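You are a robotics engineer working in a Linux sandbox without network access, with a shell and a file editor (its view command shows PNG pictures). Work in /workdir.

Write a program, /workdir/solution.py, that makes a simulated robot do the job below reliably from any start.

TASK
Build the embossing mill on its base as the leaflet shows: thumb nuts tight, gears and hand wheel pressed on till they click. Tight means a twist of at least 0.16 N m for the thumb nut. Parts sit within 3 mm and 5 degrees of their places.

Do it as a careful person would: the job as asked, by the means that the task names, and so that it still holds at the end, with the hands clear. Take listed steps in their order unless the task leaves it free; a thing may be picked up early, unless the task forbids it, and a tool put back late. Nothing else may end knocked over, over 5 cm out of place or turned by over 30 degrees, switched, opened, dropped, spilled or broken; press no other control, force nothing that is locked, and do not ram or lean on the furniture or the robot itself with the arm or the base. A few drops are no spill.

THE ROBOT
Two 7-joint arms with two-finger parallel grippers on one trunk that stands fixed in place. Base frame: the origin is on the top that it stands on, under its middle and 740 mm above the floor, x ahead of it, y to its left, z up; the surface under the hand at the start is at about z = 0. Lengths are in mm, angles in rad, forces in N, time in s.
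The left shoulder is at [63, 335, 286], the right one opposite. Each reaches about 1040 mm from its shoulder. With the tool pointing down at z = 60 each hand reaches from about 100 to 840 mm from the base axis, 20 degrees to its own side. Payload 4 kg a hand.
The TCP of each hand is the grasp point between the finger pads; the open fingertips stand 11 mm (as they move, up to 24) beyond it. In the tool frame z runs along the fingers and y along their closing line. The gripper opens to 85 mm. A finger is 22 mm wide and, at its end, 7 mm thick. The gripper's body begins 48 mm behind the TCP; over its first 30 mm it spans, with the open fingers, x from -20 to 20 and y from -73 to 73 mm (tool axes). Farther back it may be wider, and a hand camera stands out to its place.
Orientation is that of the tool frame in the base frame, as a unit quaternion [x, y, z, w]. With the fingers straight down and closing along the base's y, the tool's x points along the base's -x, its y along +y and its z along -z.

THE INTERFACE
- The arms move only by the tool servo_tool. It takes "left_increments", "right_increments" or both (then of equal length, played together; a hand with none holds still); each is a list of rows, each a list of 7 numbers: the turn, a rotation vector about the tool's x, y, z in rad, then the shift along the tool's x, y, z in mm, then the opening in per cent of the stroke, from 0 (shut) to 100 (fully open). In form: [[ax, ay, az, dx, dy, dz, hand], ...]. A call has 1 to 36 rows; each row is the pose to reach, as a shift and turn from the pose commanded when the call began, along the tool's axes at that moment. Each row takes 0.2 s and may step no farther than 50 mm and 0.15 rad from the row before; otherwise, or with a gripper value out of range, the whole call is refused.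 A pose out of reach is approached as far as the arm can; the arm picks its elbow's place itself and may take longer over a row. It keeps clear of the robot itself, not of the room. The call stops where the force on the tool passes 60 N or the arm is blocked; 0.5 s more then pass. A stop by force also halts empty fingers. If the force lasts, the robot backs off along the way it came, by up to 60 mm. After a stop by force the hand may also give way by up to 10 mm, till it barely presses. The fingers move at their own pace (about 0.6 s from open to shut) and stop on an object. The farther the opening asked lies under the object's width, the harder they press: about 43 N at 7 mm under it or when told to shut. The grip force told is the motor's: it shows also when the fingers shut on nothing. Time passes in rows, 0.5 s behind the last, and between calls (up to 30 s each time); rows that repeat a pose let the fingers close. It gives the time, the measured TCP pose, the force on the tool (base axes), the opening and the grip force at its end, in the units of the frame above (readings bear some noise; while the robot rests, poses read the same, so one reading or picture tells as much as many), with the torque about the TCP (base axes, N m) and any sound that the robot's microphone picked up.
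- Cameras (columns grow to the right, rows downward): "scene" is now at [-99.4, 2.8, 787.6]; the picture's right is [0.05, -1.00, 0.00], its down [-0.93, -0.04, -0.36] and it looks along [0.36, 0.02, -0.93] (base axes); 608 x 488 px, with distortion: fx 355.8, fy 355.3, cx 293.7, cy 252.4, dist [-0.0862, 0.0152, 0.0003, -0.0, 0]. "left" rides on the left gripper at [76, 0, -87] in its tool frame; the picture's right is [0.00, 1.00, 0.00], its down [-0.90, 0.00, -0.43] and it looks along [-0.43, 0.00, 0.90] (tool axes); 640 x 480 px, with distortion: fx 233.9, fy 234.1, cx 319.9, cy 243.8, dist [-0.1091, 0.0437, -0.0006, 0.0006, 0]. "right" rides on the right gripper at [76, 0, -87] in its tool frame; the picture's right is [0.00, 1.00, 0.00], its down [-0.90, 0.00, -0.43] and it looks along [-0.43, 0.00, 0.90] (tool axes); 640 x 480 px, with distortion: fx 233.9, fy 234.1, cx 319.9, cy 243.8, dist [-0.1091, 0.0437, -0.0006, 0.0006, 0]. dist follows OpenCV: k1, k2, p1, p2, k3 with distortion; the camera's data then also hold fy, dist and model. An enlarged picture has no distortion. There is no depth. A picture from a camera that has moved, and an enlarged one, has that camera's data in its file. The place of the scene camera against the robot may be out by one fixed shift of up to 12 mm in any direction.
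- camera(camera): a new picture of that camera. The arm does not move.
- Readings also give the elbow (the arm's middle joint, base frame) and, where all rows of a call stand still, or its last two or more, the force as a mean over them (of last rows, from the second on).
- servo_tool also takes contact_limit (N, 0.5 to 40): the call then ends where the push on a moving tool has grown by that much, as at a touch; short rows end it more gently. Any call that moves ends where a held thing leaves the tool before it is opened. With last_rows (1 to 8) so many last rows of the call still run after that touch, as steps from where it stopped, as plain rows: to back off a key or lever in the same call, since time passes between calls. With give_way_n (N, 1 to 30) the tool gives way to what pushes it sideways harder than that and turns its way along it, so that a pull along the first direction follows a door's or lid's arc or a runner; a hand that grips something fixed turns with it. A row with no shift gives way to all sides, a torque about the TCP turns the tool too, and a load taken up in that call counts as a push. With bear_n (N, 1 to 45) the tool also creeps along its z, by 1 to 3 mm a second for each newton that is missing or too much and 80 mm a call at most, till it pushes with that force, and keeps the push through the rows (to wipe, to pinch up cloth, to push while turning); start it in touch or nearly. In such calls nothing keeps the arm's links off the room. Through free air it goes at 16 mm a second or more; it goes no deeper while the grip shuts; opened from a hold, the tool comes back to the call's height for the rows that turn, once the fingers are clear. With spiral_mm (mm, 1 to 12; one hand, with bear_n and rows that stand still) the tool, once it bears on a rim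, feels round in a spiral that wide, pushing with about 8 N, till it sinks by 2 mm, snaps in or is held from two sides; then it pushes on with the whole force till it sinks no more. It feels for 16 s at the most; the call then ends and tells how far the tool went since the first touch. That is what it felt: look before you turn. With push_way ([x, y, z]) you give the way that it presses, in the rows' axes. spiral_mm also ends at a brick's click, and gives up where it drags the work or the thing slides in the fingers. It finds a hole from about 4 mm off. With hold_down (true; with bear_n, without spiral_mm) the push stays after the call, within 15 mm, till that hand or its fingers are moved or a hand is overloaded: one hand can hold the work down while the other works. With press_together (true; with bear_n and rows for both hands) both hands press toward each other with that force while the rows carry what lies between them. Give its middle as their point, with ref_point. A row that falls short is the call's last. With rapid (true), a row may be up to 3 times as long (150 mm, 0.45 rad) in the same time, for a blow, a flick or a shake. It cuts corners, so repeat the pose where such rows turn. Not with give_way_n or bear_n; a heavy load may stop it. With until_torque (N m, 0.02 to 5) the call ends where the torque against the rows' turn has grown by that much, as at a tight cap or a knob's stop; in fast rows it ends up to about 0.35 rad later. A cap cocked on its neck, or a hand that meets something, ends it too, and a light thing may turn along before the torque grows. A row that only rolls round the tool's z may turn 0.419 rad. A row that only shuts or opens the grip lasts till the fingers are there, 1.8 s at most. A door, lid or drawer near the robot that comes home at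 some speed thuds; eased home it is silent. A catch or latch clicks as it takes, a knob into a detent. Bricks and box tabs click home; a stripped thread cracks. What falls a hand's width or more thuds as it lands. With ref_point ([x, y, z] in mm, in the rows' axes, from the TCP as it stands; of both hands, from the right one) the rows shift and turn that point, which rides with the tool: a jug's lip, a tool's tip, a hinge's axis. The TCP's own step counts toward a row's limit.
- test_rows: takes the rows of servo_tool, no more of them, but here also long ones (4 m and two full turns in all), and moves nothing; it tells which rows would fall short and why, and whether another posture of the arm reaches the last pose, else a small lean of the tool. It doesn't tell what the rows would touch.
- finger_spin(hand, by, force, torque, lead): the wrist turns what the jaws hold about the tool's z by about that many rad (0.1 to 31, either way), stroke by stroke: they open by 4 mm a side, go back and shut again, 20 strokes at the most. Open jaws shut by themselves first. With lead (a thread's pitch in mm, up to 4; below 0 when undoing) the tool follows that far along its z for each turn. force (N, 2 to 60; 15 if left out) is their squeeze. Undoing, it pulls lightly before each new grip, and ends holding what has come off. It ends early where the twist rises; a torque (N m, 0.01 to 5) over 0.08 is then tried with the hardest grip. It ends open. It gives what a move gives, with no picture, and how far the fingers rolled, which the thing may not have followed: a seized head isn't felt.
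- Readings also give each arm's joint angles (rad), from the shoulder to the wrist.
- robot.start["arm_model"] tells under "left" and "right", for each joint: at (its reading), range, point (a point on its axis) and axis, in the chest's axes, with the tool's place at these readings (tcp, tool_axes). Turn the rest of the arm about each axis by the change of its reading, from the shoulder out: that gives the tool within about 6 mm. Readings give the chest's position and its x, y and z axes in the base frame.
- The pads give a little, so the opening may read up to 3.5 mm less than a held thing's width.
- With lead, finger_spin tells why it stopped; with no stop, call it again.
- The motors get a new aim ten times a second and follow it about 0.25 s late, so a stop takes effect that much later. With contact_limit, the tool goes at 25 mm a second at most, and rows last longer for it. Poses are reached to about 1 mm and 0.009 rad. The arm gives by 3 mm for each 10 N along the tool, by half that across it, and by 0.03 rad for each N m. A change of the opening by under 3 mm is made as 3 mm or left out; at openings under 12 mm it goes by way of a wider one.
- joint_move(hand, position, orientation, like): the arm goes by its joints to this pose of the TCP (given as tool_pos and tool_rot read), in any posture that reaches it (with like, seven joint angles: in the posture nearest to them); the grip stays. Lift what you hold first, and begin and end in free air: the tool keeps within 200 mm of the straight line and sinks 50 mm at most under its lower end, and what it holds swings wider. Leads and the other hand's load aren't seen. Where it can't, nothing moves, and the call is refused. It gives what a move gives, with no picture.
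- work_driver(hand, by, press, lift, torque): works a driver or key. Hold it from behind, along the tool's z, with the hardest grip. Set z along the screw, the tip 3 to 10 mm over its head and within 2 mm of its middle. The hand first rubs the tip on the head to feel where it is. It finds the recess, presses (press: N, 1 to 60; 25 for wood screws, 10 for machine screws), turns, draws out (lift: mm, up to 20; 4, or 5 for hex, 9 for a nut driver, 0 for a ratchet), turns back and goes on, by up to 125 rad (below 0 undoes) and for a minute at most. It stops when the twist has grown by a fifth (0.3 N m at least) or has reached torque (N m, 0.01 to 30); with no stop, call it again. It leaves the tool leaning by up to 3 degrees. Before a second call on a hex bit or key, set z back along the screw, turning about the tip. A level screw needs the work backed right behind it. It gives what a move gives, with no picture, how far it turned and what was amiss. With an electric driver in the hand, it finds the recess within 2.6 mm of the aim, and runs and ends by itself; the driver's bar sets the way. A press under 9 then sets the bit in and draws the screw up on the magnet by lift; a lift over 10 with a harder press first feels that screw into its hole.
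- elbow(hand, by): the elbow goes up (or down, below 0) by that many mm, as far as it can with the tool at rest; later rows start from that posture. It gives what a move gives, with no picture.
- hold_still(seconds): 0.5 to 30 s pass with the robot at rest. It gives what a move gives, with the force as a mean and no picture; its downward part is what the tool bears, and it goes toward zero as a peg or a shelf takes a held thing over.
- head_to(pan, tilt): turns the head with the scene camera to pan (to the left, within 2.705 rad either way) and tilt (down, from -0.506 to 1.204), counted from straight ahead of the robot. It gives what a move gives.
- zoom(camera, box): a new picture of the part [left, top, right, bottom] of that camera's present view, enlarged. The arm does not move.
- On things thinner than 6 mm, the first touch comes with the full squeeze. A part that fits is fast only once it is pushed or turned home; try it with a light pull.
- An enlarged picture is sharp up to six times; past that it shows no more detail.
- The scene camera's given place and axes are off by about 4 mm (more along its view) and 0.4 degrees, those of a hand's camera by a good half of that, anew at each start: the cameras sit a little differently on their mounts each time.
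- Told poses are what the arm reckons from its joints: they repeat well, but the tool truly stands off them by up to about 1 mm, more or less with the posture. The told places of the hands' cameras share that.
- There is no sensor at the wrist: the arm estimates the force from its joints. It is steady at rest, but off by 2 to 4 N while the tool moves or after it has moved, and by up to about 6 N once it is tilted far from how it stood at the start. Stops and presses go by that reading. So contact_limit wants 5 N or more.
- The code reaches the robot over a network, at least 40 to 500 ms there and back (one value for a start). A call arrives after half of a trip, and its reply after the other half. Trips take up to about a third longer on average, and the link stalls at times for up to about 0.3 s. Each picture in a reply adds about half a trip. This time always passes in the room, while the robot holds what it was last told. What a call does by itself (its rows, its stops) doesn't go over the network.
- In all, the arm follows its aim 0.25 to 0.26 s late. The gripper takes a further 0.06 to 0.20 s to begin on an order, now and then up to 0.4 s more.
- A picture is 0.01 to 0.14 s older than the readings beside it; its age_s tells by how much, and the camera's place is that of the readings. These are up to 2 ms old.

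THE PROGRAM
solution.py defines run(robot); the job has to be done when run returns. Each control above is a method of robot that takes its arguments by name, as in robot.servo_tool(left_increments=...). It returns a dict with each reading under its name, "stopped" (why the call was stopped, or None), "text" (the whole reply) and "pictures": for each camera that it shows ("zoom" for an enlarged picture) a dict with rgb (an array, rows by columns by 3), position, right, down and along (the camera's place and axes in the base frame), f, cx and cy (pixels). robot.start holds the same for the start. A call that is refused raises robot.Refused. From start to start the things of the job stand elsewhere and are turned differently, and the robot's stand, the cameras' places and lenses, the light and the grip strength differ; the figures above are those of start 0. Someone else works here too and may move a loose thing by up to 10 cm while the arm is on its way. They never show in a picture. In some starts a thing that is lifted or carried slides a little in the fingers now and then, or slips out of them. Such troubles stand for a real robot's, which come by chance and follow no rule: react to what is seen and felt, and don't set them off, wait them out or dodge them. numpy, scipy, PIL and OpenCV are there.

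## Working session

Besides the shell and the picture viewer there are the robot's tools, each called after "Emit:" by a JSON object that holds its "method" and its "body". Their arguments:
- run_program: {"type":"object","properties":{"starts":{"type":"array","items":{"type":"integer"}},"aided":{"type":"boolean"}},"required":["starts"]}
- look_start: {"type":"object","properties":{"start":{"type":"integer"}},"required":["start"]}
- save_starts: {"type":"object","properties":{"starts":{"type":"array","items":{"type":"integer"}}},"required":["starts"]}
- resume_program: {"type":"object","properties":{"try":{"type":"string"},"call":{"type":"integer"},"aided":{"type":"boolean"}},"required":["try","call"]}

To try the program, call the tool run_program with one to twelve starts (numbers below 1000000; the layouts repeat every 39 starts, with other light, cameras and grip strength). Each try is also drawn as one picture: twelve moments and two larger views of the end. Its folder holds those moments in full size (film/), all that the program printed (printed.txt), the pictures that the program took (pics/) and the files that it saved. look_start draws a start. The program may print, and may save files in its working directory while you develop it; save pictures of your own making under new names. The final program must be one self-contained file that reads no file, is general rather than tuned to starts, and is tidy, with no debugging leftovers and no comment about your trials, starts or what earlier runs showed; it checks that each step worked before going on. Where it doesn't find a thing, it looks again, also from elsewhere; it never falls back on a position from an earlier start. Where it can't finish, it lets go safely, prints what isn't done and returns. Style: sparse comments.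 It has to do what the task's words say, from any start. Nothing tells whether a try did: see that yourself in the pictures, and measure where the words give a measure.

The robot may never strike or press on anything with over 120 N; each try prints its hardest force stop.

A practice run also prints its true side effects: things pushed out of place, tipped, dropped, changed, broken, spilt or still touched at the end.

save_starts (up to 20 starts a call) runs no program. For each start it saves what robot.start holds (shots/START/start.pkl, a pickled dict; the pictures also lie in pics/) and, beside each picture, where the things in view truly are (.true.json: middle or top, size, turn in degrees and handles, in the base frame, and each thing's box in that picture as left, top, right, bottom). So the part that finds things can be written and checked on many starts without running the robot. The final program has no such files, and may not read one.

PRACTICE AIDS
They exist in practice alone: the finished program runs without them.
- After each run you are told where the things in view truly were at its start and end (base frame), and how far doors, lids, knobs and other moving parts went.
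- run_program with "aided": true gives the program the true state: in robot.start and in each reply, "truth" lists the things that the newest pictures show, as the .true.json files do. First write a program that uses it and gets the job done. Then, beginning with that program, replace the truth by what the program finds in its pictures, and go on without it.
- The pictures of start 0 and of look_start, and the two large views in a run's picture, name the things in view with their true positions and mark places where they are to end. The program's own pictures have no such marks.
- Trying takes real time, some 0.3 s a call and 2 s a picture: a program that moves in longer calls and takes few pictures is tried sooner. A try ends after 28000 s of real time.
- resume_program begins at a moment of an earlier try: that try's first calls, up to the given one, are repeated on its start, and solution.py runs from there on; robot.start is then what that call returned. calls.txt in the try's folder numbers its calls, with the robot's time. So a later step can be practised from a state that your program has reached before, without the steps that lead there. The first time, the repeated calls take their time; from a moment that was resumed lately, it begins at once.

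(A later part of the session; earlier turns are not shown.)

```bash
cd /workdir && cat src/85_fit.py src/90_job.py
```

```text
# ---------------------------------------------------------------- seating a part

class Fitting:
    """Slides the held part onto its seat; heights count from there, along the way it comes in."""

    def __init__(self, plan, seat):
        self.plan, self.seat, self.arm, self.thing, self.kind = plan, seat, plan.arm, plan.thing, plan.thing.kind
        self.world, self.place = plan.arm.world, plan.arm.world.mill @ seat

    @property
    def axis(self):
        return self.place[:3, 2]

    @property
    def height(self):
        return (inv(self.place) @ self.arm.tool @ self.arm.held @ inv(self.plan.twin))[2, 3]

    def tool_at(self, height):
        return self.place @ shift(0, 0, height) @ self.plan.twin @ inv(self.arm.held)

    def sight_seat(self):
        """The seat as this hand sees it from here, which takes out the arm's own small errors."""
        view = self.arm.look(carry(self.world.mill, BASE.shape.corners), mill=False)
        others = self.world.built[1:] + [self.thing.body]
        mill = fit_pose([view], BASE.shape, self.world.mill, [1, 1, 0.7, 0.002, 0.002, 0.004], [2.5, 2, 1.5, 1, 0.6], others=others)
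        self.place = mill @ self.seat

    def advance(self, target, slack, step, force):
        """Goes down to the target, feeling round for the way where the part stands on an edge above the slack."""
        for feel in (True, True, False):
            if self.height > target + 1:
                free = self.height > self.kind.entry + 1
                goal = self.tool_at(target) if free else shift(self.axis * (target - self.height)) @ self.arm.tool
                self.arm.straight(*[self.tool_at(self.kind.entry + 0.5)] * bool(free), goal, step=step, contact_limit=force)
            if self.height < slack:
                return True
            if feel:
                self.arm.press(-self.axis, 9, spiral_mm=3)
        return False

    def enter(self):
        end, slack = self.plan.release + 0.4, max(self.plan.release, self.kind.drop) + 2.5
        first = max(end, self.kind.entry - 20)
        return self.advance(first, max(first + 2.5, slack), 4, 8) and self.advance(end, slack, 45, 15)

    def withdraw(self):
        return self.axis * (self.kind.entry + HOVER - self.height)

    def offset(self):
        """How far from its seat the part is seen to be."""
        shape, thing, found = self.kind.shape, self.thing, []
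        view = self.arm.look(thing.surround(1.4), mill=False)
        others, seated = [body for body in self.world.built if body[1] is not thing.pose], self.place @ self.plan.twin
        for height in (0, 4, 9, 15):
            pose = fit_pose([view], shape, shift(self.axis * height) @ seated, [1, 1, 2, 0.02, 0.02, 0.01], [2.5, 2, 1.5, 1, 0.6], self.place, others)
            found.append((edge_score(view, shape, pose, others)[0] - 0.04 * (height > 0), pose))
        score, pose = max(found, key=lambda f: f[0])
        return score, inv(self.place) @ pose @ inv(self.plan.twin)

    def adapt(self):
        """Fits the plan to how the part really sits in the fingers."""
        plan, grasp = self.plan, self.plan.grasp._replace(pose=inv(self.arm.held))
        if apart(grasp.pose, plan.grasp.pose) > 2.5 or angle(grasp.pose, plan.grasp.pose) > 0.05:
            twins = [T for T in self.kind.twins if angle(T, plan.twin) < 0.4]
            cost, _, twin, release = Planner(self.arm, self.thing).placing(grasp, [plan.seat], twins, self.kind.entry, self.kind.drop + 3)
            if cost == np.inf:
                raise Trouble(f'the {self.kind.name} has slid too far in the fingers')
            self.plan = plan._replace(grasp=grasp, twin=twin, release=release)

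    def insert(self):
        arm, kind = self.arm, self.kind
        self.adapt()
        arm.travel(self.tool_at(kind.entry + HOVER), [self.tool_at(self.plan.release)])
        for _ in range(3):
            arm.sight_load()
            self.adapt()
            self.sight_seat()
            arm.straight(self.tool_at(kind.entry + HOVER), self.tool_at(kind.entry + 5), settle=1)
            try:
                if self.enter():
                    return
            except Slipped:
                if self.height > kind.entry - 6:
                    raise
                return
            arm.straight(shift(self.withdraw()) @ arm.tool, settle=1)
        raise Trouble(f'the {kind.name} does not go onto its seat')

    def run(self):
        self.insert()
        self.thing.seat = self.seat
        self.thing.pose = self.world.mill @ self.seat @ self.plan.twin
        self.arm.load = None
        return self.finish()

    def finish(self):
        self.arm.let_go(self.withdraw())
        self.offset()
        return True


class Screwing(Fitting):
    def enter(self):
        return self.advance(THREAD - 3, THREAD + 3, 3, 6)

    def spin(self, by):
        """Turns the nut on; tells whether it met the twist."""
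        reply = self.arm.link('finger_spin', hand=self.arm.side, by=by, lead=PITCH, torque=TWIST)
        self.arm.opening = self.arm.gap
        return 'twist' in str(reply['stopped'])

    def finish(self):
        arm, tight = self.arm, False
        arm.press(-self.axis, 5)
        for _ in range(9):
            tight = self.spin(4 * pi) and self.spin(pi / 2)
            if tight:
                break
        arm.straight(shift(self.withdraw()) @ arm.tool, settle=1)
        self.offset()
        return tight


class Clicking(Fitting):
    """The grip only slides the part on; the fingertips then push on its face till it clicks."""

    def enter(self):
        self.clicks = self.arm.link.clicks
        return self.advance(0, 5, 4, 8)

    @property
    def clicked(self):
        return self.arm.link.clicks > self.clicks

    def pushes(self):
        """Openings and tool poses, turned as the tool is, that bring the fingertips near the middle of the face; the best first."""
        turned, face, found = frame(self.arm.tool[:3, :3]), self.kind.shape.solids[0].hi[2], []
        obstacles = self.arm.obstacles()
        for gap, x, y in itertools.product((16, 24, 0), (0, 3, -3, 6, -6), (0, 3, -3, 6, -6)):
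            tips = carry(turned, [(side, 0, fingertip(gap)) for side in (-11, 11)])
            leading = np.average(tips, 0, np.exp(-tips @ self.axis))
            aside = np.cross(self.axis, np.cross(carry(turned, (x, y, 0)), self.axis))
            pose = shift(carry(self.place, (face + 3.5) * Z) - leading + aside) @ turned
            room, lowest = sweep_room(hand_shape(gap).skin, [shift(self.axis * h) @ pose for h in (0, 6, 12, 20, 28)], obstacles, 5)
            if room > 1 and lowest > 1:
                found.append((np.hypot(x, y) / 3 + 3 * max(2.2 - room, 0) + 0.02 * abs(gap - 16), gap, pose))
        return [f[1:] for f in sorted(found, key=lambda f: f[0])]

    def push(self, gap, pose):
        arm = self.arm
        clear = shift(self.axis * (max(self.kind.shape.box.hi[2], self.kind.entry) - 6)) @ pose

        def back():
            return shift(self.axis * max((clear - arm.tool)[:3, 3] @ self.axis, 0)) @ arm.tool

        arm.straight(back(), clear)
        arm.grip(gap)
        arm.straight(shift(self.axis * -2) @ pose, step=5, contact_limit=7)
        for force in (24, 35, 45):
            if not self.clicked:
                arm.press(-self.axis, force)
        if not self.clicked:
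            arm.straight(shift(self.axis * -3) @ arm.tool, step=0.5, settle=2, contact_limit=10)
        arm.straight(back(), settle=1)

    def finish(self):
        self.arm.let_go(self.withdraw())
        for gap, pose in self.pushes()[:6:2]:
            if not self.clicked:
                self.push(gap, pose)
        self.offset()
        return self.clicked


FITTINGS = {NUT: Screwing, YELLOW_GEAR: Clicking, BLUE_GEAR: Clicking, WHEEL: Clicking}


# ---------------------------------------------------------------- the job

class Job:
    def __init__(self, robot):
        self.link = Link(robot)
        self.world = World(robot.start['head pan, tilt'][0])
        self.head = Camera(self.link, 'scene')
        self.arms = left, right = [Arm(self.link, side, self.world) for side in ('left', 'right')]
        left.other, right.other = right, left
        self.fresh, self.doubts = [], []

    def overview(self, points=None, furnished=True):
        blockers = self.world.mast + [body for arm in self.arms for body in arm.bodies()]
        return self.head.view(points, blockers + (self.world.furniture + self.world.built) * furnished)

    def use(self, arm):
        arm.other.park()
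        return arm

    def circle(self, arm, offset):
        """Pictures of the bare base from all round."""
        mill = self.world.mill
        bearing = np.arctan2(*(mill[:3, 3] - arm.chain.shoulder)[1::-1]) + pi
        way = 1 if (arm.q[6] * arm.chain.sign[6] > 0) else -1
        for yaw, tilt, distance in ((-2.3, 0, 330), (-0.8, 0.3, 270), (0.8, -0.2, 290), (2.3, 0.15, 260)):
            try:
                arm.travel(arm.viewpoint(carry(mill, 40 * Z), upright(bearing + way * yaw + offset, tilt), distance))
            except Trouble:
                continue
            yield arm.look(carry(mill, BASE.shape.corners * 1.1), mill=False)

    def calibrate(self, arm):
        """Fits the hand camera's true seat, and the base, to that hand's pictures."""
        views = []
        for offset in (0.0, 0.4, -0.4):
            views += self.circle(arm, offset)
            found = hand_eye(views, self.world.mill)
            if found:
                arm.camera.correction, self.world.mill = found
                for view in views:
                    view.pose = view.told @ arm.camera.correction
                return views
        raise Trouble(f'the base does not fit the pictures of the {arm.side} hand')

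    def prepare(self):
        world = self.world
        whole = self.overview(furnished=False)
        world.mill = world.find_base(whole)
        close = self.overview(carry(world.mill, BASE.shape.corners * 1.3), False)
        world.mill = seen = fit_pose([close], BASE.shape, world.mill, [4, 4, 4, 0.005, 0.005, 0.02], [4, 3, 2, 1.5])
        world.face_triangle([close])
        world.find_room(whole)
        for arm in reversed(self.arms):
            world.face_triangle(self.calibrate(self.use(arm)))
        self.arms[0].park()
        seen = min((seen @ T for T in HALF_TURN), key=lambda T: norm(rotvec(inv(T) @ world.mill)))
        self.head.correction = inv(close.told) @ world.mill @ inv(seen) @ close.told
        world.find_room(self.overview(furnished=False))
        self.survey()
        rollers = [t.pose for t in world.things if t.kind in (PLAIN_ROLLER, PATTERNED_ROLLER)]
        if len(rollers) == 2 and norm(rollers[0][:3, 3] - rollers[1][:3, 3]) < 90:
            middle = (rollers[0][:2, 3] + rollers[1][:2, 3]) / 2
            world.furniture.append((CRADLE, frame(rollers[0][:3, :3], (*middle, 0))))

    def survey(self):
        world = self.world
        (front, right), (back, left) = world.bench
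        patches = [carry(world.mill, (x, y, 0)) for x in spaced(front, back, 400) for y in spaced(right, left, 400)]
        views = [self.overview(round_about(p, 270)) for p in patches]
        world.update(views, world.mill[:3, 3], 1000)
        return views

    def inspect(self, arm, place, radius):
        view = arm.look(round_about(place, radius))
        self.fresh = self.world.update([view], place, radius)
        return view

    def confirm(self, arm, thing):
        """Looks for a thing from where the hand is: at its place, then round about and lying otherwise."""
        self.inspect(arm, thing.middle, 120)
        if not any(t.kind is thing.kind and t.score > 1.15 and norm(t.middle - thing.middle) < 25 for t in self.fresh):
            self.world.upset.add(thing.kind)
            self.inspect(arm, thing.middle, 230)
        self.world.forget(thing)

    def revisit(self, thing):
        arm = self.peer(thing.middle)
        self.world.forget(thing)
        if arm:
            self.confirm(arm, thing)

    def cheapest(self, things, thorough, *target, **options):
        best = None
        for arm, thing in itertools.product(sorted(self.arms, key=lambda a: a.parked), sorted(things, key=lambda t: t not in self.fresh)):
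            # Parts close to the mill go first, since they get harder to reach as it grows.
            aside = np.clip(distances(thing.points, self.world.built[:1], 50).min(), 10, 50) / 25
            extra = 0.6 * arm.parked + 1.2 * (arm.parked or thing not in self.fresh) + 2 * max(1.3 - thing.score, 0) + aside
            plan = Planner(arm, thing, thorough).plan(*target, bound=best.cost - extra if best else np.inf, **options)
            best = plan._replace(cost=plan.cost + extra) if plan else best
        return best

    def clearings(self, thing):
        """Two open places on the bench, handy for the arms, as frames turned all round."""
        spots = np.array([(x, y, 10) for x in range(150, 560, 25) for y in range(-500, 501, 25)], float)
        spots = spots[self.world.over_bench(spots, 90)]
        room = distances(spots, self.world.obstacles(thing), 200) - thing.kind.shape.radius
        shoulders = np.array([norm(spots[:, :2] - arm.chain.shoulder[:2], axis=1) for arm in self.arms])
        cost = np.maximum(70 - room, 0) / 10 + np.maximum(280 - shoulders.min(0), 0) / 20 + norm(spots - thing.middle, axis=1) / 300
        first = spots[cost.argmin()]
        second = spots[np.argmin(cost + 100 * (norm(spots - first, axis=1) < 150))]
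        return [shift(*spot[:2], 0) @ T for spot in (first, second) for T in rolls(Z, 8)]

    def choose(self, kind, seats):
        """A plan that brings a part of this kind to one of the seats or, failing that, to a better place on the bench."""
        things, places = self.world.known(kind), [self.world.mill @ s for s in seats]
        for thorough in (False, True):
            plan = self.cheapest(things, thorough, places, kind.twins, kind.entry, kind.drop, centred=kind is NUT)
            if plan:
                return plan, min(seats, key=lambda s: norm(self.world.mill @ s - plan.seat))
        for thing in things:
            now = kind.rest_of(thing.pose)
            for rest, thorough in itertools.product(sorted({0, min(now, 1), now}), (False, True)):
                plan = self.cheapest([thing], thorough, self.clearings(thing), [kind.rests[rest] @ T for T in kind.twins], 20, 0)
                if plan:
                    return plan, None
        return None, None

    def search(self, kind):
        """Looks for a missing part from the head, then with the hands: first where the head cannot see, then everywhere."""
        world = self.world
        world.upset.add(kind)
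        for arm in self.arms:
            arm.park()
        spots = world.spots(35, 30)
        spots = spots[distances(spots, world.furniture + world.mast + [a.chain.column() for a in self.arms] + world.built[:1], 20) > 15]
        shown = np.any([view.shows(spots) for view in self.survey()], 0)
        near = norm(spots[:, None] - spots, axis=2)
        for unseen in ((near[~shown] < 45).any(0), np.ones(len(spots), bool)):
            while unseen.any() and not world.known(kind):
                worth = (near[:, unseen] < 130).sum(1) * unseen * np.exp(-(norm(spots - world.mill[:3, 3], axis=1) / 400) ** 2)
                best = worth.argmax()
                arm = self.peer(spots[best])
                if arm:
                    unseen &= ~(self.inspect(arm, spots[best], 230).shows(spots) & (near[best] < 170))
                unseen &= near[best] > 60
        if not world.known(kind):
            raise Hopeless(f'no {kind.name} is to be found')

    def peer(self, place):
        """Brings a hand's camera to where it sees the place; returns that arm, if there is one."""
        blockers = self.world.mast + self.world.furniture + self.world.built + [arm.chain.column() for arm in self.arms]
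        around, found = round_about(place, 35), []
        for arm, tilt, yaw in itertools.product(self.arms, (0, -0.3, -0.6), spaced(-pi, pi, 0.7)):
            pose = arm.viewpoint(place, upright(yaw, tilt), 320)
            costs = arm.options(pose, [], arm.obstacles(whole=False))[1]
            eye = carry(pose, arm.camera.mount[:3, 3])
            hidden = np.any([shape.hides(carry(inv(T), around), carry(inv(T), eye), 0) for shape, T in blockers], 0).mean()
            if len(costs) and hidden < 0.7 and arm.room([shift(0, 0, h) @ pose for h in range(0, 120, 30)], 85) > 20:
                found.append((costs.min() + 4 * hidden - tilt + 0.6 * arm.parked + 0.15 * angle(arm.tool, pose), arm, pose))
        for _, arm, pose in sorted(found, key=lambda f: f[0])[:5]:
            try:
                self.use(arm).travel(pose, opening=85)
                return arm
            except Trouble:
                continue

    def approach(self, kind, seats):
        """Brings a hand over a part and looks at it from close by; returns the plan for it, and its seat."""
        self.fresh = []
        for _ in range(10):
            if not self.world.known(kind):
                self.search(kind)
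            plan, seat = self.choose(kind, seats)
            if plan is None:
                doubtful = [t for t in self.world.known(kind) if t not in self.fresh]
                if not doubtful:
                    raise Hopeless(f'no hand can take the {kind.name}')
                self.revisit(doubtful[0])
                continue
            arm, above = plan.arm, shift(0, 0, LOOK_HEIGHT) @ plan.pick
            if plan.thing in self.fresh and apart(arm.tool, above) < 50 and angle(arm.tool, above) < 0.4:
                return plan, seat
            try:
                self.use(arm).travel(above, [plan.pick], plan.opening)
            except Trouble as trouble:
                print(f'{trouble}; trying another way')
                arm.setbacks.append(plan.pick)
                continue
            self.confirm(arm, plan.thing)
        raise Trouble(f'the {kind.name} cannot be approached')

    def take(self, plan):
        arm, thing, pick = plan.arm, plan.thing, plan.pick
        above = shift(0, 0, LOOK_HEIGHT) @ pick
        over = thing.kind.height(thing.pose) + 8 - carry(pick, hand_shape(round(plan.opening)).corners)[:, 2].min()
        aside = apart(arm.tool, above) > 4 or angle(arm.tool, above) > 0.05
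        arm.straight(*[above] * bool(aside), shift(0, 0, over) @ pick, opening=plan.opening)
        if not arm.straight(pick, contact_limit=9):
            raise Trouble(f'something is in the way of the fingers at the {thing.kind.name}')
        arm.grip(max(plan.grasp.width - 11, 0))
        if abs(arm.gap - plan.grasp.width + 1) > 3.5:
            raise Trouble(f'the fingers did not close on the {thing.kind.name}')
        arm.load, arm.held = thing, inv(plan.grasp.pose)
        if arm.sight_load() < 0.4 and not arm.setbacks:
            arm.load = None
            raise Trouble(f'the {thing.kind.name} is not where the fingers expected it')

    def set_down(self, plan):
        arm, place = plan.arm, plan.seat @ plan.twin
        arm.travel(shift(0, 0, 30) @ place @ inv(arm.held), [place @ inv(arm.held)])
        arm.sight_load()
        arm.straight(shift(0, 0, 10) @ place @ inv(arm.held))
        arm.straight(shift(0, 0, -1.5) @ place @ inv(arm.held), step=2, contact_limit=6)
        arm.let_go(70 * Z)

    def unload(self, arm):
        """Puts what the hand holds back on the bench."""
        thing = arm.load
        if thing.points[:, 2].min() < 10 and thing.overlap(self.world.built) < 0:
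            return arm.let_go(70 * Z)
        arm.sight_load()
        grasp, planner = Grasp(0, inv(arm.held), arm.gap, False), Planner(arm, thing)
        for rest in sorted(thing.kind.rests, key=lambda rest: -rest[2, :3] @ thing.pose[2, :3] - (rest is thing.kind.rests[0])):
            cost, *where = planner.placing(grasp, self.clearings(thing), [rest @ T for T in thing.kind.twins[:4]], 20, 6)
            if cost < np.inf:
                return self.set_down(Plan(cost, arm, thing, grasp, None, None, *where))
        raise Trouble(f'there is no place to put the {thing.kind.name} down')

    def recover(self, plan):
        """Frees the hand after a mishap and looks where the part now is."""
        arm, thing = plan.arm, plan.thing
        self.world.upset.add(thing.kind)
        if arm.load:
            self.unload(arm)
        elif arm.room([arm.tool], arm.gap) < TRAVEL_ROOM or arm.tool[2, 3] < 90:
            arm.grip(max(arm.opening, plan.opening))
            arm.straight(shift(0, 0, 70) @ arm.tool, contact_limit=20)
        thing.pose = shift(0, 0, 15 - thing.middle[2]) @ thing.pose
        self.revisit(thing)

    def fit(self, kind, seats):
        """Brings one part of the kind onto one of the seats; tells whether it was found to sit right."""
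        plan = None
        for arm in self.arms:
            arm.setbacks = []
        for _ in range(16):
            try:
                if plan:
                    self.recover(plan)
                    plan = None
                plan, seat = self.approach(kind, seats)
                self.take(plan)
                if seat is not None:
                    return FITTINGS.get(kind, Fitting)(plan, seat).run()
                self.set_down(plan)
                plan = None
            except Trouble as trouble:
                print(f'{trouble}; trying again')
                if plan and plan.thing.seat is not None:
                    return False
                if plan and not isinstance(trouble, Slipped):
                    plan.arm.setbacks.append(plan.seat @ plan.twin @ plan.grasp.pose if plan.arm.load else plan.pick)
        raise Hopeless(f'the {kind.name} could not be fitted')

    def open_seats(self, seats):
        return [s for s in seats if not any(t.seat is s for t in self.world.things)]

    def build(self):
        self.prepare()
        for kind, seats in STEPS:
            for _ in seats:
                if not self.fit(kind, self.open_seats(seats)):
                    self.doubts.append(kind.name)

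    def clear_hands(self):
        for arm in self.arms:
            try:
                if arm.load:
                    self.unload(arm)
                arm.park()
            except Trouble as trouble:
                print(trouble)


def run(robot):
    job = Job(robot)
    try:
        job.build()
    except (Trouble, Hopeless) as trouble:
        print(f'Stopped: {trouble}.')
    job.clear_hands()
    missing = [f'{len(job.open_seats(seats))} x {kind.name}' for kind, seats in STEPS if job.open_seats(seats)]
    for heading, names in (('Not fitted', missing), ('Not found to be fully home', job.doubts)):
        if names:
            print(f'{heading}: {", ".join(names)}.')
    if not missing and not job.doubts:
        print('The mill is built.')
```

```bash
cd /workdir && cat dev/harness.py dev/main_steps.py dev/build.sh; echo ------; cat dev/dry.py; echo -----; cat dev/feas.py; echo ----; cat dev/load.py; echo ---; cat dev/ed.py; cat dev/s; cat dev/l; ls dev runs bak
```

```text
# ======== dev harness
import pickle, time, os, traceback, sys
np.set_printoptions(precision=2, suppress=True, linewidth=200)
_LOG = sys.stdout if '_OFFLINE' in globals() else open('log.txt', 'w'); _N = [0]; _T0 = time.time(); _S = [0.0]; _ROBOT = [None]; _CMD = {}
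def log(*a):
    print(f'[{_N[0]} {_S[0]:.0f}s r{time.time()-_T0:.0f}]', *a, file=_LOG, flush=True)
_print = print
def print(*a, **k):
    if 'file' in k: _print(*a, **k)
    elif '_OFFLINE' in globals(): _print(*a, **k)
    else: log('PRINT', *a)
def pv(T): return np.r_[T[:3, 3], np.degrees(rotvec(T))]
_call = Link.__call__
def _logged(self, control, **arguments):
    try: r = _call(self, control, **arguments)
    except Trouble as e: log('REFUSED', e); raise
    _N[0] += 1; _S[0] = r.get('time_s', _S[0])
    if control == 'zoom':
        p = dict(r['pictures']['zoom']); p['rgb'] = cv2.imencode('.jpg', p['rgb'], [1, 97])[1]; p['readings'] = {k: v for k, v in self.readings.items() if k not in ('pictures', 'text', 'arm_model')}
        pickle.dump(p, open(f'z{_N[0]}.pkl', 'wb')); log('zoom', arguments['camera'], arguments['box'])
    else:
        h = arguments.get('hand') or ('left' if 'left_increments' in arguments else 'right')
        n = len(arguments.get(h + '_increments', ()))
        R = self.readings
        M = frame(Rotation.from_quat(R[h + '_tool_rot']).as_matrix(), R[h + '_tool_pos'])
        if n and not r['stopped'] and h in _CMD and 'bear_n' not in arguments: row = arguments[h + '_increments'][-1]; _CMD[h] = _CMD[h] @ shift(row[3:6]) @ turn(row[:3])
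        else: _CMD[h] = M
        err = np.r_[(M - _CMD[h])[:3, 3], np.degrees(rotvec(M @ inv(_CMD[h])))].round(1)
        log(control, h, n, {k: v for k, v in arguments.items() if 'increments' not in k and k not in ('hand', 'position', 'orientation')}, R[h + '_tool_pos'], 'gap', R[h + '_finger_gap'], 'F', R[h + '_wrist_force'], 'err', err, 'STOP ' + r['stopped'] if r['stopped'] else '', ('HEARD ' + str(r['heard'])) if r.get('heard') else '')
        if control not in ('servo_tool',) or r['stopped'] or set(arguments) - {h + '_increments', 'contact_limit'} or 'click' in r['text'] or 'thud' in r['text']: log('   text:', ' | '.join(l for l in r['text'].split('\n') if not l.startswith(('left_', 'right_', 'chest', 'head', 'time_s'))))
    return r
Link.__call__ = _logged
class _P(pickle.Pickler):
    def persistent_id(self, o):
        if o is _ROBOT[0]: return '@robot'
        if isinstance(o, np.ndarray):
            for i, (_, seats) in enumerate(STEPS):
                for j, x in enumerate(seats):
                    if x is o: return f'STEPS[{i}][1][{j}]'
        if isinstance(o, (type, Kind, Shape)):
            for k, v in globals().items():
                if v is o: return k
class _U(pickle.Unpickler):
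    def persistent_load(self, k): return _ROBOT[0] if k == '@robot' else eval(k)
def save(job, name):
    job.link.readings.pop('pictures', None)
    _P(open(name + '.ck', 'wb')).dump((job, _N[0])); log('CKPT', name, 'call', _N[0])
def restore(path):
    job, _N[0] = _U(open(path, 'rb')).load(); job.link.clicks = 0
    for a in job.arms: a.setbacks = []
    job.world.upset = set(); job.doubts = []
    for t in job.world.things:
        if t.seat is not None: t.seat = [x for _, S in STEPS for x in S if np.allclose(x[:3, 3], t.seat[:3, 3])][0]
    job.link.readings.update(_ROBOT[0].start); return job
_update = World.update
def _upd(self, views, near, reach, *a, **k):
    seen = _update(self, views, near, reach, *a, **k)
    log('update', len(self.loose), [(t.kind.name, *t.middle.round(1).tolist(), round(float(np.degrees(rotvec(t.pose)[2]))), round(float(t.score), 2)) for t in seen])
    return seen
World.update = _upd

def _wrap(cls, name, fmt):
    f = getattr(cls, name)
    def g(self, *a, **k):
        t = time.time(); r = f(self, *a, **k); log(name, fmt(self, r, *a, **k), f'({time.time()-t:.1f}s)'); return r
    setattr(cls, name, g)
_wrap(Job, 'choose', lambda s, r, *a: r[0] and (r[0].thing.kind.name, r[0].arm.side, round(float(r[0].cost), 2), 'grasp', pv(r[0].grasp.pose), 'tilt', round(float(np.degrees(np.arccos(np.clip(-(r[0].thing.pose @ r[0].grasp.pose)[2, 2], -1, 1))))), 'open', r[0].opening, 'rel', round(float(r[0].release), 1), 'RELOCATE' if r[1] is None else r[1][:3, 3]))
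_sl = Arm.sight_load
def _sl2(arm):
    h = arm.held; r = _sl(arm); c = arm.load.kind.shape.mid
    log('sight_load', r if r is None else np.round(r, 2), 'moved', carry(arm.held, c) - carry(h, c), np.degrees(rotvec(arm.held @ inv(h))), 'at', carry(arm.held, c)); return r
Arm.sight_load = _sl2
_wrap(Fitting, 'sight_seat', lambda s, r, *a: (pv(inv(s.world.mill @ s.seat) @ s.place), 'part', pv(inv(s.place) @ s.arm.tool @ s.arm.held @ inv(s.plan.twin))))
_wrap(Fitting, 'advance', lambda s, r, *a: (r, a, 'part', pv(inv(s.place) @ s.arm.tool @ s.arm.held @ inv(s.plan.twin))))
_wrap(Fitting, 'offset', lambda s, r: (s.kind.name, round(float(r[0]), 2), pv(r[1])))
_pr = Arm.press
def _pr2(arm, *a, **k):
    r = _pr(arm, *a, **k); log('pressed', round(float(r), 2), 'moment', arm.read('moment')); return r
Arm.press = _pr2
if os.path.exists('/workdir/dev/hook.py') and '_OFFLINE' not in globals(): exec(open('/workdir/dev/hook.py').read())
def run(robot):
    _ROBOT[0] = robot
    cfg = eval(open('/workdir/dev/cfg.txt').read())
    try:
        if cfg.get('from'): job = restore('/workdir/runs/' + cfg['from'] + '.ck')
        else:
            job = Job(robot); job.prepare(); save(job, 'prepared')
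            log('mill', pv(job.world.mill), 'bench', job.world.bench.ravel(), 'corr', [pv(c.correction) for c in (job.arms[0].camera, job.arms[1].camera, job.head)])
        n = 0
        for kind, seats in STEPS:
            for k in range(len(seats)):
                n += 1
                if n > cfg.get('upto', 20): return
                if n in cfg.get('skip', ()) or len(job.open_seats(seats)) < len(seats) - k: continue
                log('=====', n, kind.name)
                log('RESULT', job.fit(kind, job.open_seats(seats))); save(job, f'p{n}')
        job.clear_hands(); log('DONE'); _print('DONE', _T0, time.time())
    except Exception:
        log(traceback.format_exc()); _print('EXC', traceback.format_exc()[-150:], _T0, time.time())
#!/bin/bash
cd /workdir
if [ -z "$1" ]; then cat src/*.py > solution.py; else cat src/*.py dev/harness.py dev/main_$1.py > solution.py; fi
python3 -m py_compile solution.py && wc -l solution.py
------
# kinematic dry run of the whole job on a layout
exec(open('/workdir/dev/feas.py').read().split("if __name__")[0])
import io, random
VERB='-v' in sys.argv
if not VERB: _LOG=io.StringIO()
_pp=print
def print(*a,**k):
    if 'trying' in str(a[0]) and 'file' not in k: NOTES.append(str(a[0]).split(';')[0][4:])
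    else: _pp(*a,**k)
NOTES=[]
class Fake:
    class Refused(Exception): pass
    def __init__(s,job): s.job=job; s.rows=0; s.notes=[]; s.width=None
    def out(s,arm,q,gap=None,stopped=None):
        T=arm.chain.fk(q)[0][0]; r={f'{arm.side}_joint angles':q.tolist(),f'{arm.side}_tool_pos':T[:3,3].round(2).tolist(),f'{arm.side}_tool_rot':Rotation.from_matrix(T[:3,:3]).as_quat().tolist(),'stopped':stopped,'text':'','time_s':s.rows*0.2}
        if gap is not None: r[f'{arm.side}_finger_gap']=round(gap,1)
        return r
    def servo_tool(s,left_increments=None,right_increments=None,**o):
        arm=s.job.arms[left_increments is None]; rows=np.array(left_increments or right_increments); q=arm.q[None]; T0=arm.tool; stopped=None; track=[]
        for r in rows:
            G=T0@frame(Rotation.from_rotvec(r[:3]).as_matrix(),r[3:6]); A=arm.chain.fk(q)[0][0]
            for t in (0.5,1):
                q,miss=arm.chain.reach(q,between(A,G,t))
            if (q>arm.chain.hi).any() or (q<arm.chain.lo).any() or miss[0]>3: stopped='limit'; q=np.clip(q,arm.chain.lo,arm.chain.hi); s.notes.append('LIMIT'); break
            track.append(q[0]); s.rows+=1
        s.rows+=3
        if track:
            c=arm.chain.clearance(np.array(track),arm.obstacles()).min()
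            if c<3: s.notes.append(f'link{c:.0f}')
        gap=rows[-1,6]*0.85
        if s.width and gap<s.width-3 and (arm.load is not None or len(rows)==1): gap=s.width
        return s.out(arm,q[0],gap,stopped)
    def joint_move(s,hand,position,orientation,like):
        arm=s.job.arms[hand=='right']; s.notes.append('JM'); return s.out(arm,np.array(like))
    def finger_spin(s,hand,**k):
        arm=s.job.arms[hand=='right']; return s.out(arm,arm.q,38,'twist')
    def elbow(s,hand,by):
        arm=s.job.arms[hand=='right']; q=arm.q[None]; T=arm.tool; s.rows+=8; s.notes.append('e')
        for _ in range(60):
            _,P,A=arm.chain.fk(q); J=np.c_[np.cross(A[0],T[:3,3]-P[0])/300,A[0]].T; n=np.linalg.svd(J)[2][-1]*0.04
            c=[arm.chain.reach(q+k*n,T)[0] for k in (1,-1)]; z=[arm.chain.fk(x)[1][0,3,2] for x in c]; k=int(np.argmax(z))
            if z[k]<P[0,3,2]+0.05 or not arm.chain.within(c[k])[0]: break
            q=c[k]
        return s.out(arm,q[0])
Arm.look=lambda *a,**k:None
LOST=[]
_fg=World.forget
def _fg2(w,t):
    if t in w.things: LOST.append(t)
    _fg(w,t)
World.forget=_fg2
def _insp(self,arm,place,radius=120):
    w=self.world; old=[t for t in w.loose+LOST if norm((t.middle-place)[:2])<radius]; self.fresh=[copy.copy(t) for t in old]
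    LOST[:]=[t for t in LOST if t not in old]; w.things=[t for t in w.things if t not in old]+self.fresh
    for t in self.fresh: t.score=1.5; t.pose=shift(0,0,(t.kind.rests[t.kind.rest_of(t.pose)]@np.r_[t.kind.shape.mid,1])[2]-t.middle[2])@t.pose
    return self.fresh
def _srch(self,kind):
    for a in self.arms: a.park()
    self.world.things+=LOST; LOST.clear(); NOTES.append('search')
Job.search=_srch
Clicking.pushes=lambda s:[]
Job.inspect=_insp; Arm.sight_load=lambda s:0.8; Fitting.sight_seat=lambda s:None; Fitting.offset=lambda s:(0.8,np.eye(4))
exec(open('/workdir/dev/dry_patch.py').read())
_ch=Job.choose
def _ch2(self,*a):
    r=_ch(self,*a); self.link.robot.width=r[0] and r[0].grasp.width; self.lastplan=r; return r
Job.choose=_ch2
def dry(s,prep=None):
    LOST.clear(); job=fake(s); w=job.world; f=job.link.robot=Fake(job); out=[]; T0=time.time()
    for t in w.things: t.score=1.3
    for a in job.arms: a.parked=False
    try:
        for arm in reversed(job.arms): job.use(arm); n=len(list(job.circle(arm,0))); out.append(f'c{n}')
        job.arms[0].park()
    except Trouble as e: out.append(f'**prep {e}**')
    out+=f.notes; f.notes=[]
    if prep: prep(job)
    for kind,seats in STEPS:
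        for _ in seats:
            t0=time.time(); r0=f.rows; n=[0]; sd=job.set_down
            def sd2(p): n[0]+=1; Job.set_down(job,p)
            job.set_down=sd2
            try:
                job.fit(kind,job.open_seats(seats)); p=job.lastplan[0]; tilt=np.degrees(np.arccos(np.clip(-(p.seat@p.twin@p.grasp.pose)[2,2],-1,1)))
                out.append(f'{kind.name.split()[0][:4]}:{p.arm.side[0]}'+(f't{tilt:.0f}' if tilt>1 else '')+(f'r{p.release:.0f}' if p.release else '')+'+'*n[0])
            except (Trouble,Hopeless) as e:
                w.things+=LOST; LOST.clear(); th=[t for t in w.loose if t.kind is kind][0]; out.append(f'**{kind.name}{"(made)"*hasattr(th,"made")} {th.middle[:2].round()} {e}**')
                if VERB: traceback.print_exc()
                th.seat=job.open_seats(seats)[0]; th.pose=w.mill@th.seat
                for a in job.arms: a.load=None
            f.notes+=NOTES; NOTES.clear()
            if f.notes: out[-1]+='['+','.join(f.notes)+']'; f.notes=[]
            if time.time()-t0>8: out[-1]+=f'({time.time()-t0:.0f}s)'
    print(s,f'{time.time()-T0:.0f}s {f.rows*0.2:.0f}sim',' '.join(out),flush=True)
if __name__=='__main__':
    for s in [int(a) for a in sys.argv[1:] if a[0]!='-']: dry(s)
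-----
exec(open('/workdir/dev/load.py').read())
KINDS={k.name:k for k,_ in STEPS}
def fake(s):
    st=pickle.load(open(f'/workdir/shots/{s}/start.pkl','rb')); _ROBOT[0].start=st; job=Job(_ROBOT[0]); w=job.world
    d=pickle.load(open(f'/workdir/dev/worlds/{s}.pkl','rb')); w.mill=d['mill']; w.set_room(np.array([[-350,-600],[450,600.]])); w.furniture=[(LEAFLET,d['leaf'])]
    w.things=[Thing(KINDS[n],T) for n,T in d['things']]
    for k,seats in STEPS:
        while sum(t.kind is k for t in w.things)<len(seats): w.things.append(Thing(k,shift(440,-420-60*len(w.things)%3+w.mill[1,3]*.5+70*(20-len(w.things)),0)@k.rests[0])); w.things[-1].made=1
    for a in job.arms: a.parked=True
    return job
if __name__=='__main__':
  for s in map(int,sys.argv[1:]):
    job=fake(s); w=job.world; out=[]; T0=time.time(); last=None
    for kind,seats in STEPS:
        for seat in seats:
            t0=time.time(); best=None
            for arm in sorted(job.arms,key=lambda a:a is not last):
                for th in [t for t in w.loose if t.kind is kind]:
                    extra=0.5*(arm is not last)
                    p=Planner(arm,th).plan([w.mill@seat],kind.twins,kind.entry,kind.drop,(best.cost if best else np.inf)-extra,centred=kind is NUT)
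                    if p: best=p._replace(cost=p.cost+extra)
            if best is None:
                th=[t for t in w.loose if t.kind is kind][0]; out.append(f'**{kind.name}{"(made)"*hasattr(th,"made")} {th.middle[:2].round()} {time.time()-t0:.0f}s**'); th.pose=w.mill@seat
            else:
                th=best.thing; last=best.arm; T=th.pose@best.grasp.pose; tilt=np.degrees(np.arccos(-T[2,2]))
                out.append(f'{kind.name.split()[0][:4]}:{best.arm.side[0]}{best.cost:.1f}'+(f't{tilt:.0f}' if tilt>1 else '')+(f'r{best.release:.0f}' if best.release else '')+(f'({time.time()-t0:.0f}s)' if time.time()-t0>5 else ''))
                th.pose=best.seat@best.twin
            th.seat=seat
    print(s,f'{time.time()-T0:.0f}s',' '.join(out),flush=True)
----
import sys,pickle,glob,time,json
for f in sorted(glob.glob('/workdir/src/*.py')): exec(compile(open(f).read(),f,'exec'))
sys.path.insert(0,'/workdir/dev'); from mont import mont
np.set_printoptions(precision=2,suppress=True,linewidth=160)
def L(n,d='runs/007_start5'): return pickle.load(open(f'/workdir/{d}/{n}.pkl','rb'))
def draw(v,items,k=1.0,others=()):
    im=cv2.resize(v.image[:,:,::-1].astype(np.uint8),None,fx=k,fy=k,interpolation=cv2.INTER_CUBIC)
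    for shape,T in items:
        e=shape.outline(carry(inv(T),v.eye)); W=carry(T,e[:,:3]); W=W[v.shows(W,others)]
        for u in v.project(W): cv2.circle(im,tuple((((u+.5)*k-.5)*8).astype(int)),6,(0,0,255) ,-1,cv2.LINE_AA,3)
    return im
def fakezoom(p,box=None):
    H,W=p['rgb'].shape[:2]; box=np.array(box if box is not None else (0,0,W,H),float)
    K=np.array([[p['f'],0,p['cx']],[0,p['fy'],p['cy']],[0,0,1]]); k=W/(box[2]-box[0])
    K2=np.array([[p['f']*k,0,(p['cx']-box[0])*k],[0,p['f']*k,(p['cy']-box[1])*k],[0,0,1]])
    m=cv2.initUndistortRectifyMap(K,np.array(p['dist']),None,K2,(W,int((box[3]-box[1])*k)),cv2.CV_32FC1)
    q={n:p[n] for n in('position','right','down','along')}; q.update(f=K2[0,0],cx=K2[0,2],cy=K2[1,2],rgb=cv2.remap(p['rgb'],*m,cv2.INTER_CUBIC))
    return q
PAL=dict(plate=(200,255,255),bench=(200,150,100),white=(255,255,255),grey=(150,150,150),steel=(120,120,120),black=(0,0,0),green=(0,200,0),red=(0,0,255),brass=(0,120,160),yellow=(0,255,255),blue=(255,0,0),pink=(255,0,255))
def classes(c):
    n=list(c.fits)[:-1]; i=np.argmax([c.fits[k] for k in n],0); return np.array([PAL[k] for k in n],np.uint8)[i]

_OFFLINE=1
exec(open('/workdir/dev/harness.py').read())
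class _R:
    start={}
    class Refused(Exception): pass
_ROBOT[0]=_R()
def rundir(s): return s if '/' in str(s) else sorted(glob.glob(f'/workdir/runs/*_start{s}'))[-1]
def zpic(d,n):
    p=pickle.load(open(f'{rundir(d)}/z{n}.pkl','rb')); p['rgb']=cv2.imdecode(p['rgb'],1); return p
def zview(job,d,n,cam,mill=True):
    p=zpic(d,n); job.link.readings.update(p['readings']); w=job.world
    c=job.head if cam=='scene' else [a for a in job.arms if a.side==cam][0].camera
    return View(p,c.correction,w.mast+[b for a in job.arms for b in a.bodies()]+(w.furniture+w.built)*mill)
---
def sub(f,a,b,n=1):
    f='/workdir/src/'+f if '/' not in f else f
    s=open(f).read(); assert s.count(a)>=1,(f,a); assert n==0 or s.count(a)==1,('many',f,a); open(f,'w').write(s.replace(a,b))
def between(f,a,b,new):
    f='/workdir/src/'+f if '/' not in f else f
    s=open(f).read(); i=s.index(a); j=s.index(b,i+1) if b else len(s); open(f,'w').write(s[:i]+new+s[j:])
#!/usr/bin/env python3
# per-step summary: dev/s RUN [width]
import sys,glob,re
W=int(sys.argv[2]) if len(sys.argv)>2 else 400
for d in sorted(glob.glob('/workdir/runs/'+sys.argv[1]+('' if '_' in sys.argv[1] else '*'))):
    print('##',d.split('/')[-1]); cur=[]; name=''
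    def flush():
        if cur: print(' ',(name+': '+' '.join(cur))[:W])
    for l in open(d+'/log.txt'):
        m=re.match(r'\[(\d+) (\d+)s r(\d+)\] (.*)',l)
        if not m:
            if re.match(r'\S*(Error|Hopeless|Trouble)',l): cur.append('!!'+l.strip()[-70:])
            continue
        n,t=m[1],m[4]
        if t.startswith('====='): flush(); cur=[]; name=f'{t[6:14]}@{n}'
        elif t.startswith('PRINT'): cur.append(f'[{n} '+re.sub(r'the |; trying.*|feed table |side cheek |thumb nut |\w+ bearing |pressure pad ','',t[6:])[:40]+']')
        elif 'RELOCATE' in t and (not cur or cur[-1]!='RELOC'): cur.append('RELOC')
        elif t.startswith('sight_load'):
            v=[float(x) for x in re.findall(r'-?\d+\.\d*',t)]
            if v[0]<0.55 or max(abs(v[1]),abs(v[3]),abs(v[5]))>4: cur.append(f'SL{n}({v[0]} {v[1]:.0f},{v[3]:.0f},{v[5]:.0f}d)')
        elif t.startswith('offset'):
            v=[float(x) for x in re.findall(r'-?\d+\.\d*',t)]
            if v[0]<0.5 or max(abs(v[1]),abs(v[2]),abs(v[3]+.8),abs(v[4])/1.5,abs(v[5])/1.5)>1.8: cur.append(f'OFF{n}{v[:6]}')
        elif 'spiral_mm' in t: cur.append('sp')
        elif t.startswith('RESULT False'): cur.append('FALSE')
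        elif 'thud' in t and 'HEARD' in t: cur.append(f'thud{n}')
    flush()
#!/bin/bash
# dev/l RUN FROM TO [width] [grep -v pattern]
grep -v '] zoom' /workdir/runs/$1/log.txt | sed -e 's/np.float64//g; s/np.float32//g; s/array//g; s/  */ /g; s/servo_tool/sv/; s/contact_limit/cl/; s/err \[[^]]*\]//; s/the force on the tool changed.*/CONTACT/; s/; the commanded pose is now the measured one//' | sed -e 's/^\[\([0-9]*\) [0-9]*s r[0-9]*\]/\1/' | awk -v a=${2:-0} -v b=${3:-9999} '($1+0>=a && $1+0<=b) || ($1+0==0 && b==9999)' | grep -v "text:" | grep -v "${5:-zzzz}" | cut -c1-${4:-190}
bak:
src_027
src_ctx3a

dev:
basic.py
basic2.py
build.sh
cfg.txt
col.py
dims.py
dims2.py
dims3.py
dims4.py
dry.py
dry_patch.py
ed.py
exp.py
feas.py
harness.py
kin.py
kin0.py
l
lay.py
load.py
main_exp.py
main_steps.py
main_survey.py
meas.py
mkworlds.py
mont.py
rol.py
s
show.py
sl.py
t1.py
t10.py
t2.py
t3.py
t4.py
t5.py
t6.py
t7.py
t8.py
t9.py
worlds
zs.py

runs:
002_start1
004_start5
005_start5
006_start5
007_start5
008_start5
009_start0
009_start12
009_start30
010_start12
011_start12
012_start17
013_start17
014_start17
015_start17
016_start17
017_start17
018_start17
019_start17
020_start17
021_start17
022_start12
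022_start17
022_start30
023_start12
023_start20
023_start3
023_start8
024_start3
025_start3
026_start3
027_start0
027_start1
027_start10
027_start11
027_start17
027_start2
027_start30
027_start4
027_start5
027_start6
027_start7
027_start9
```

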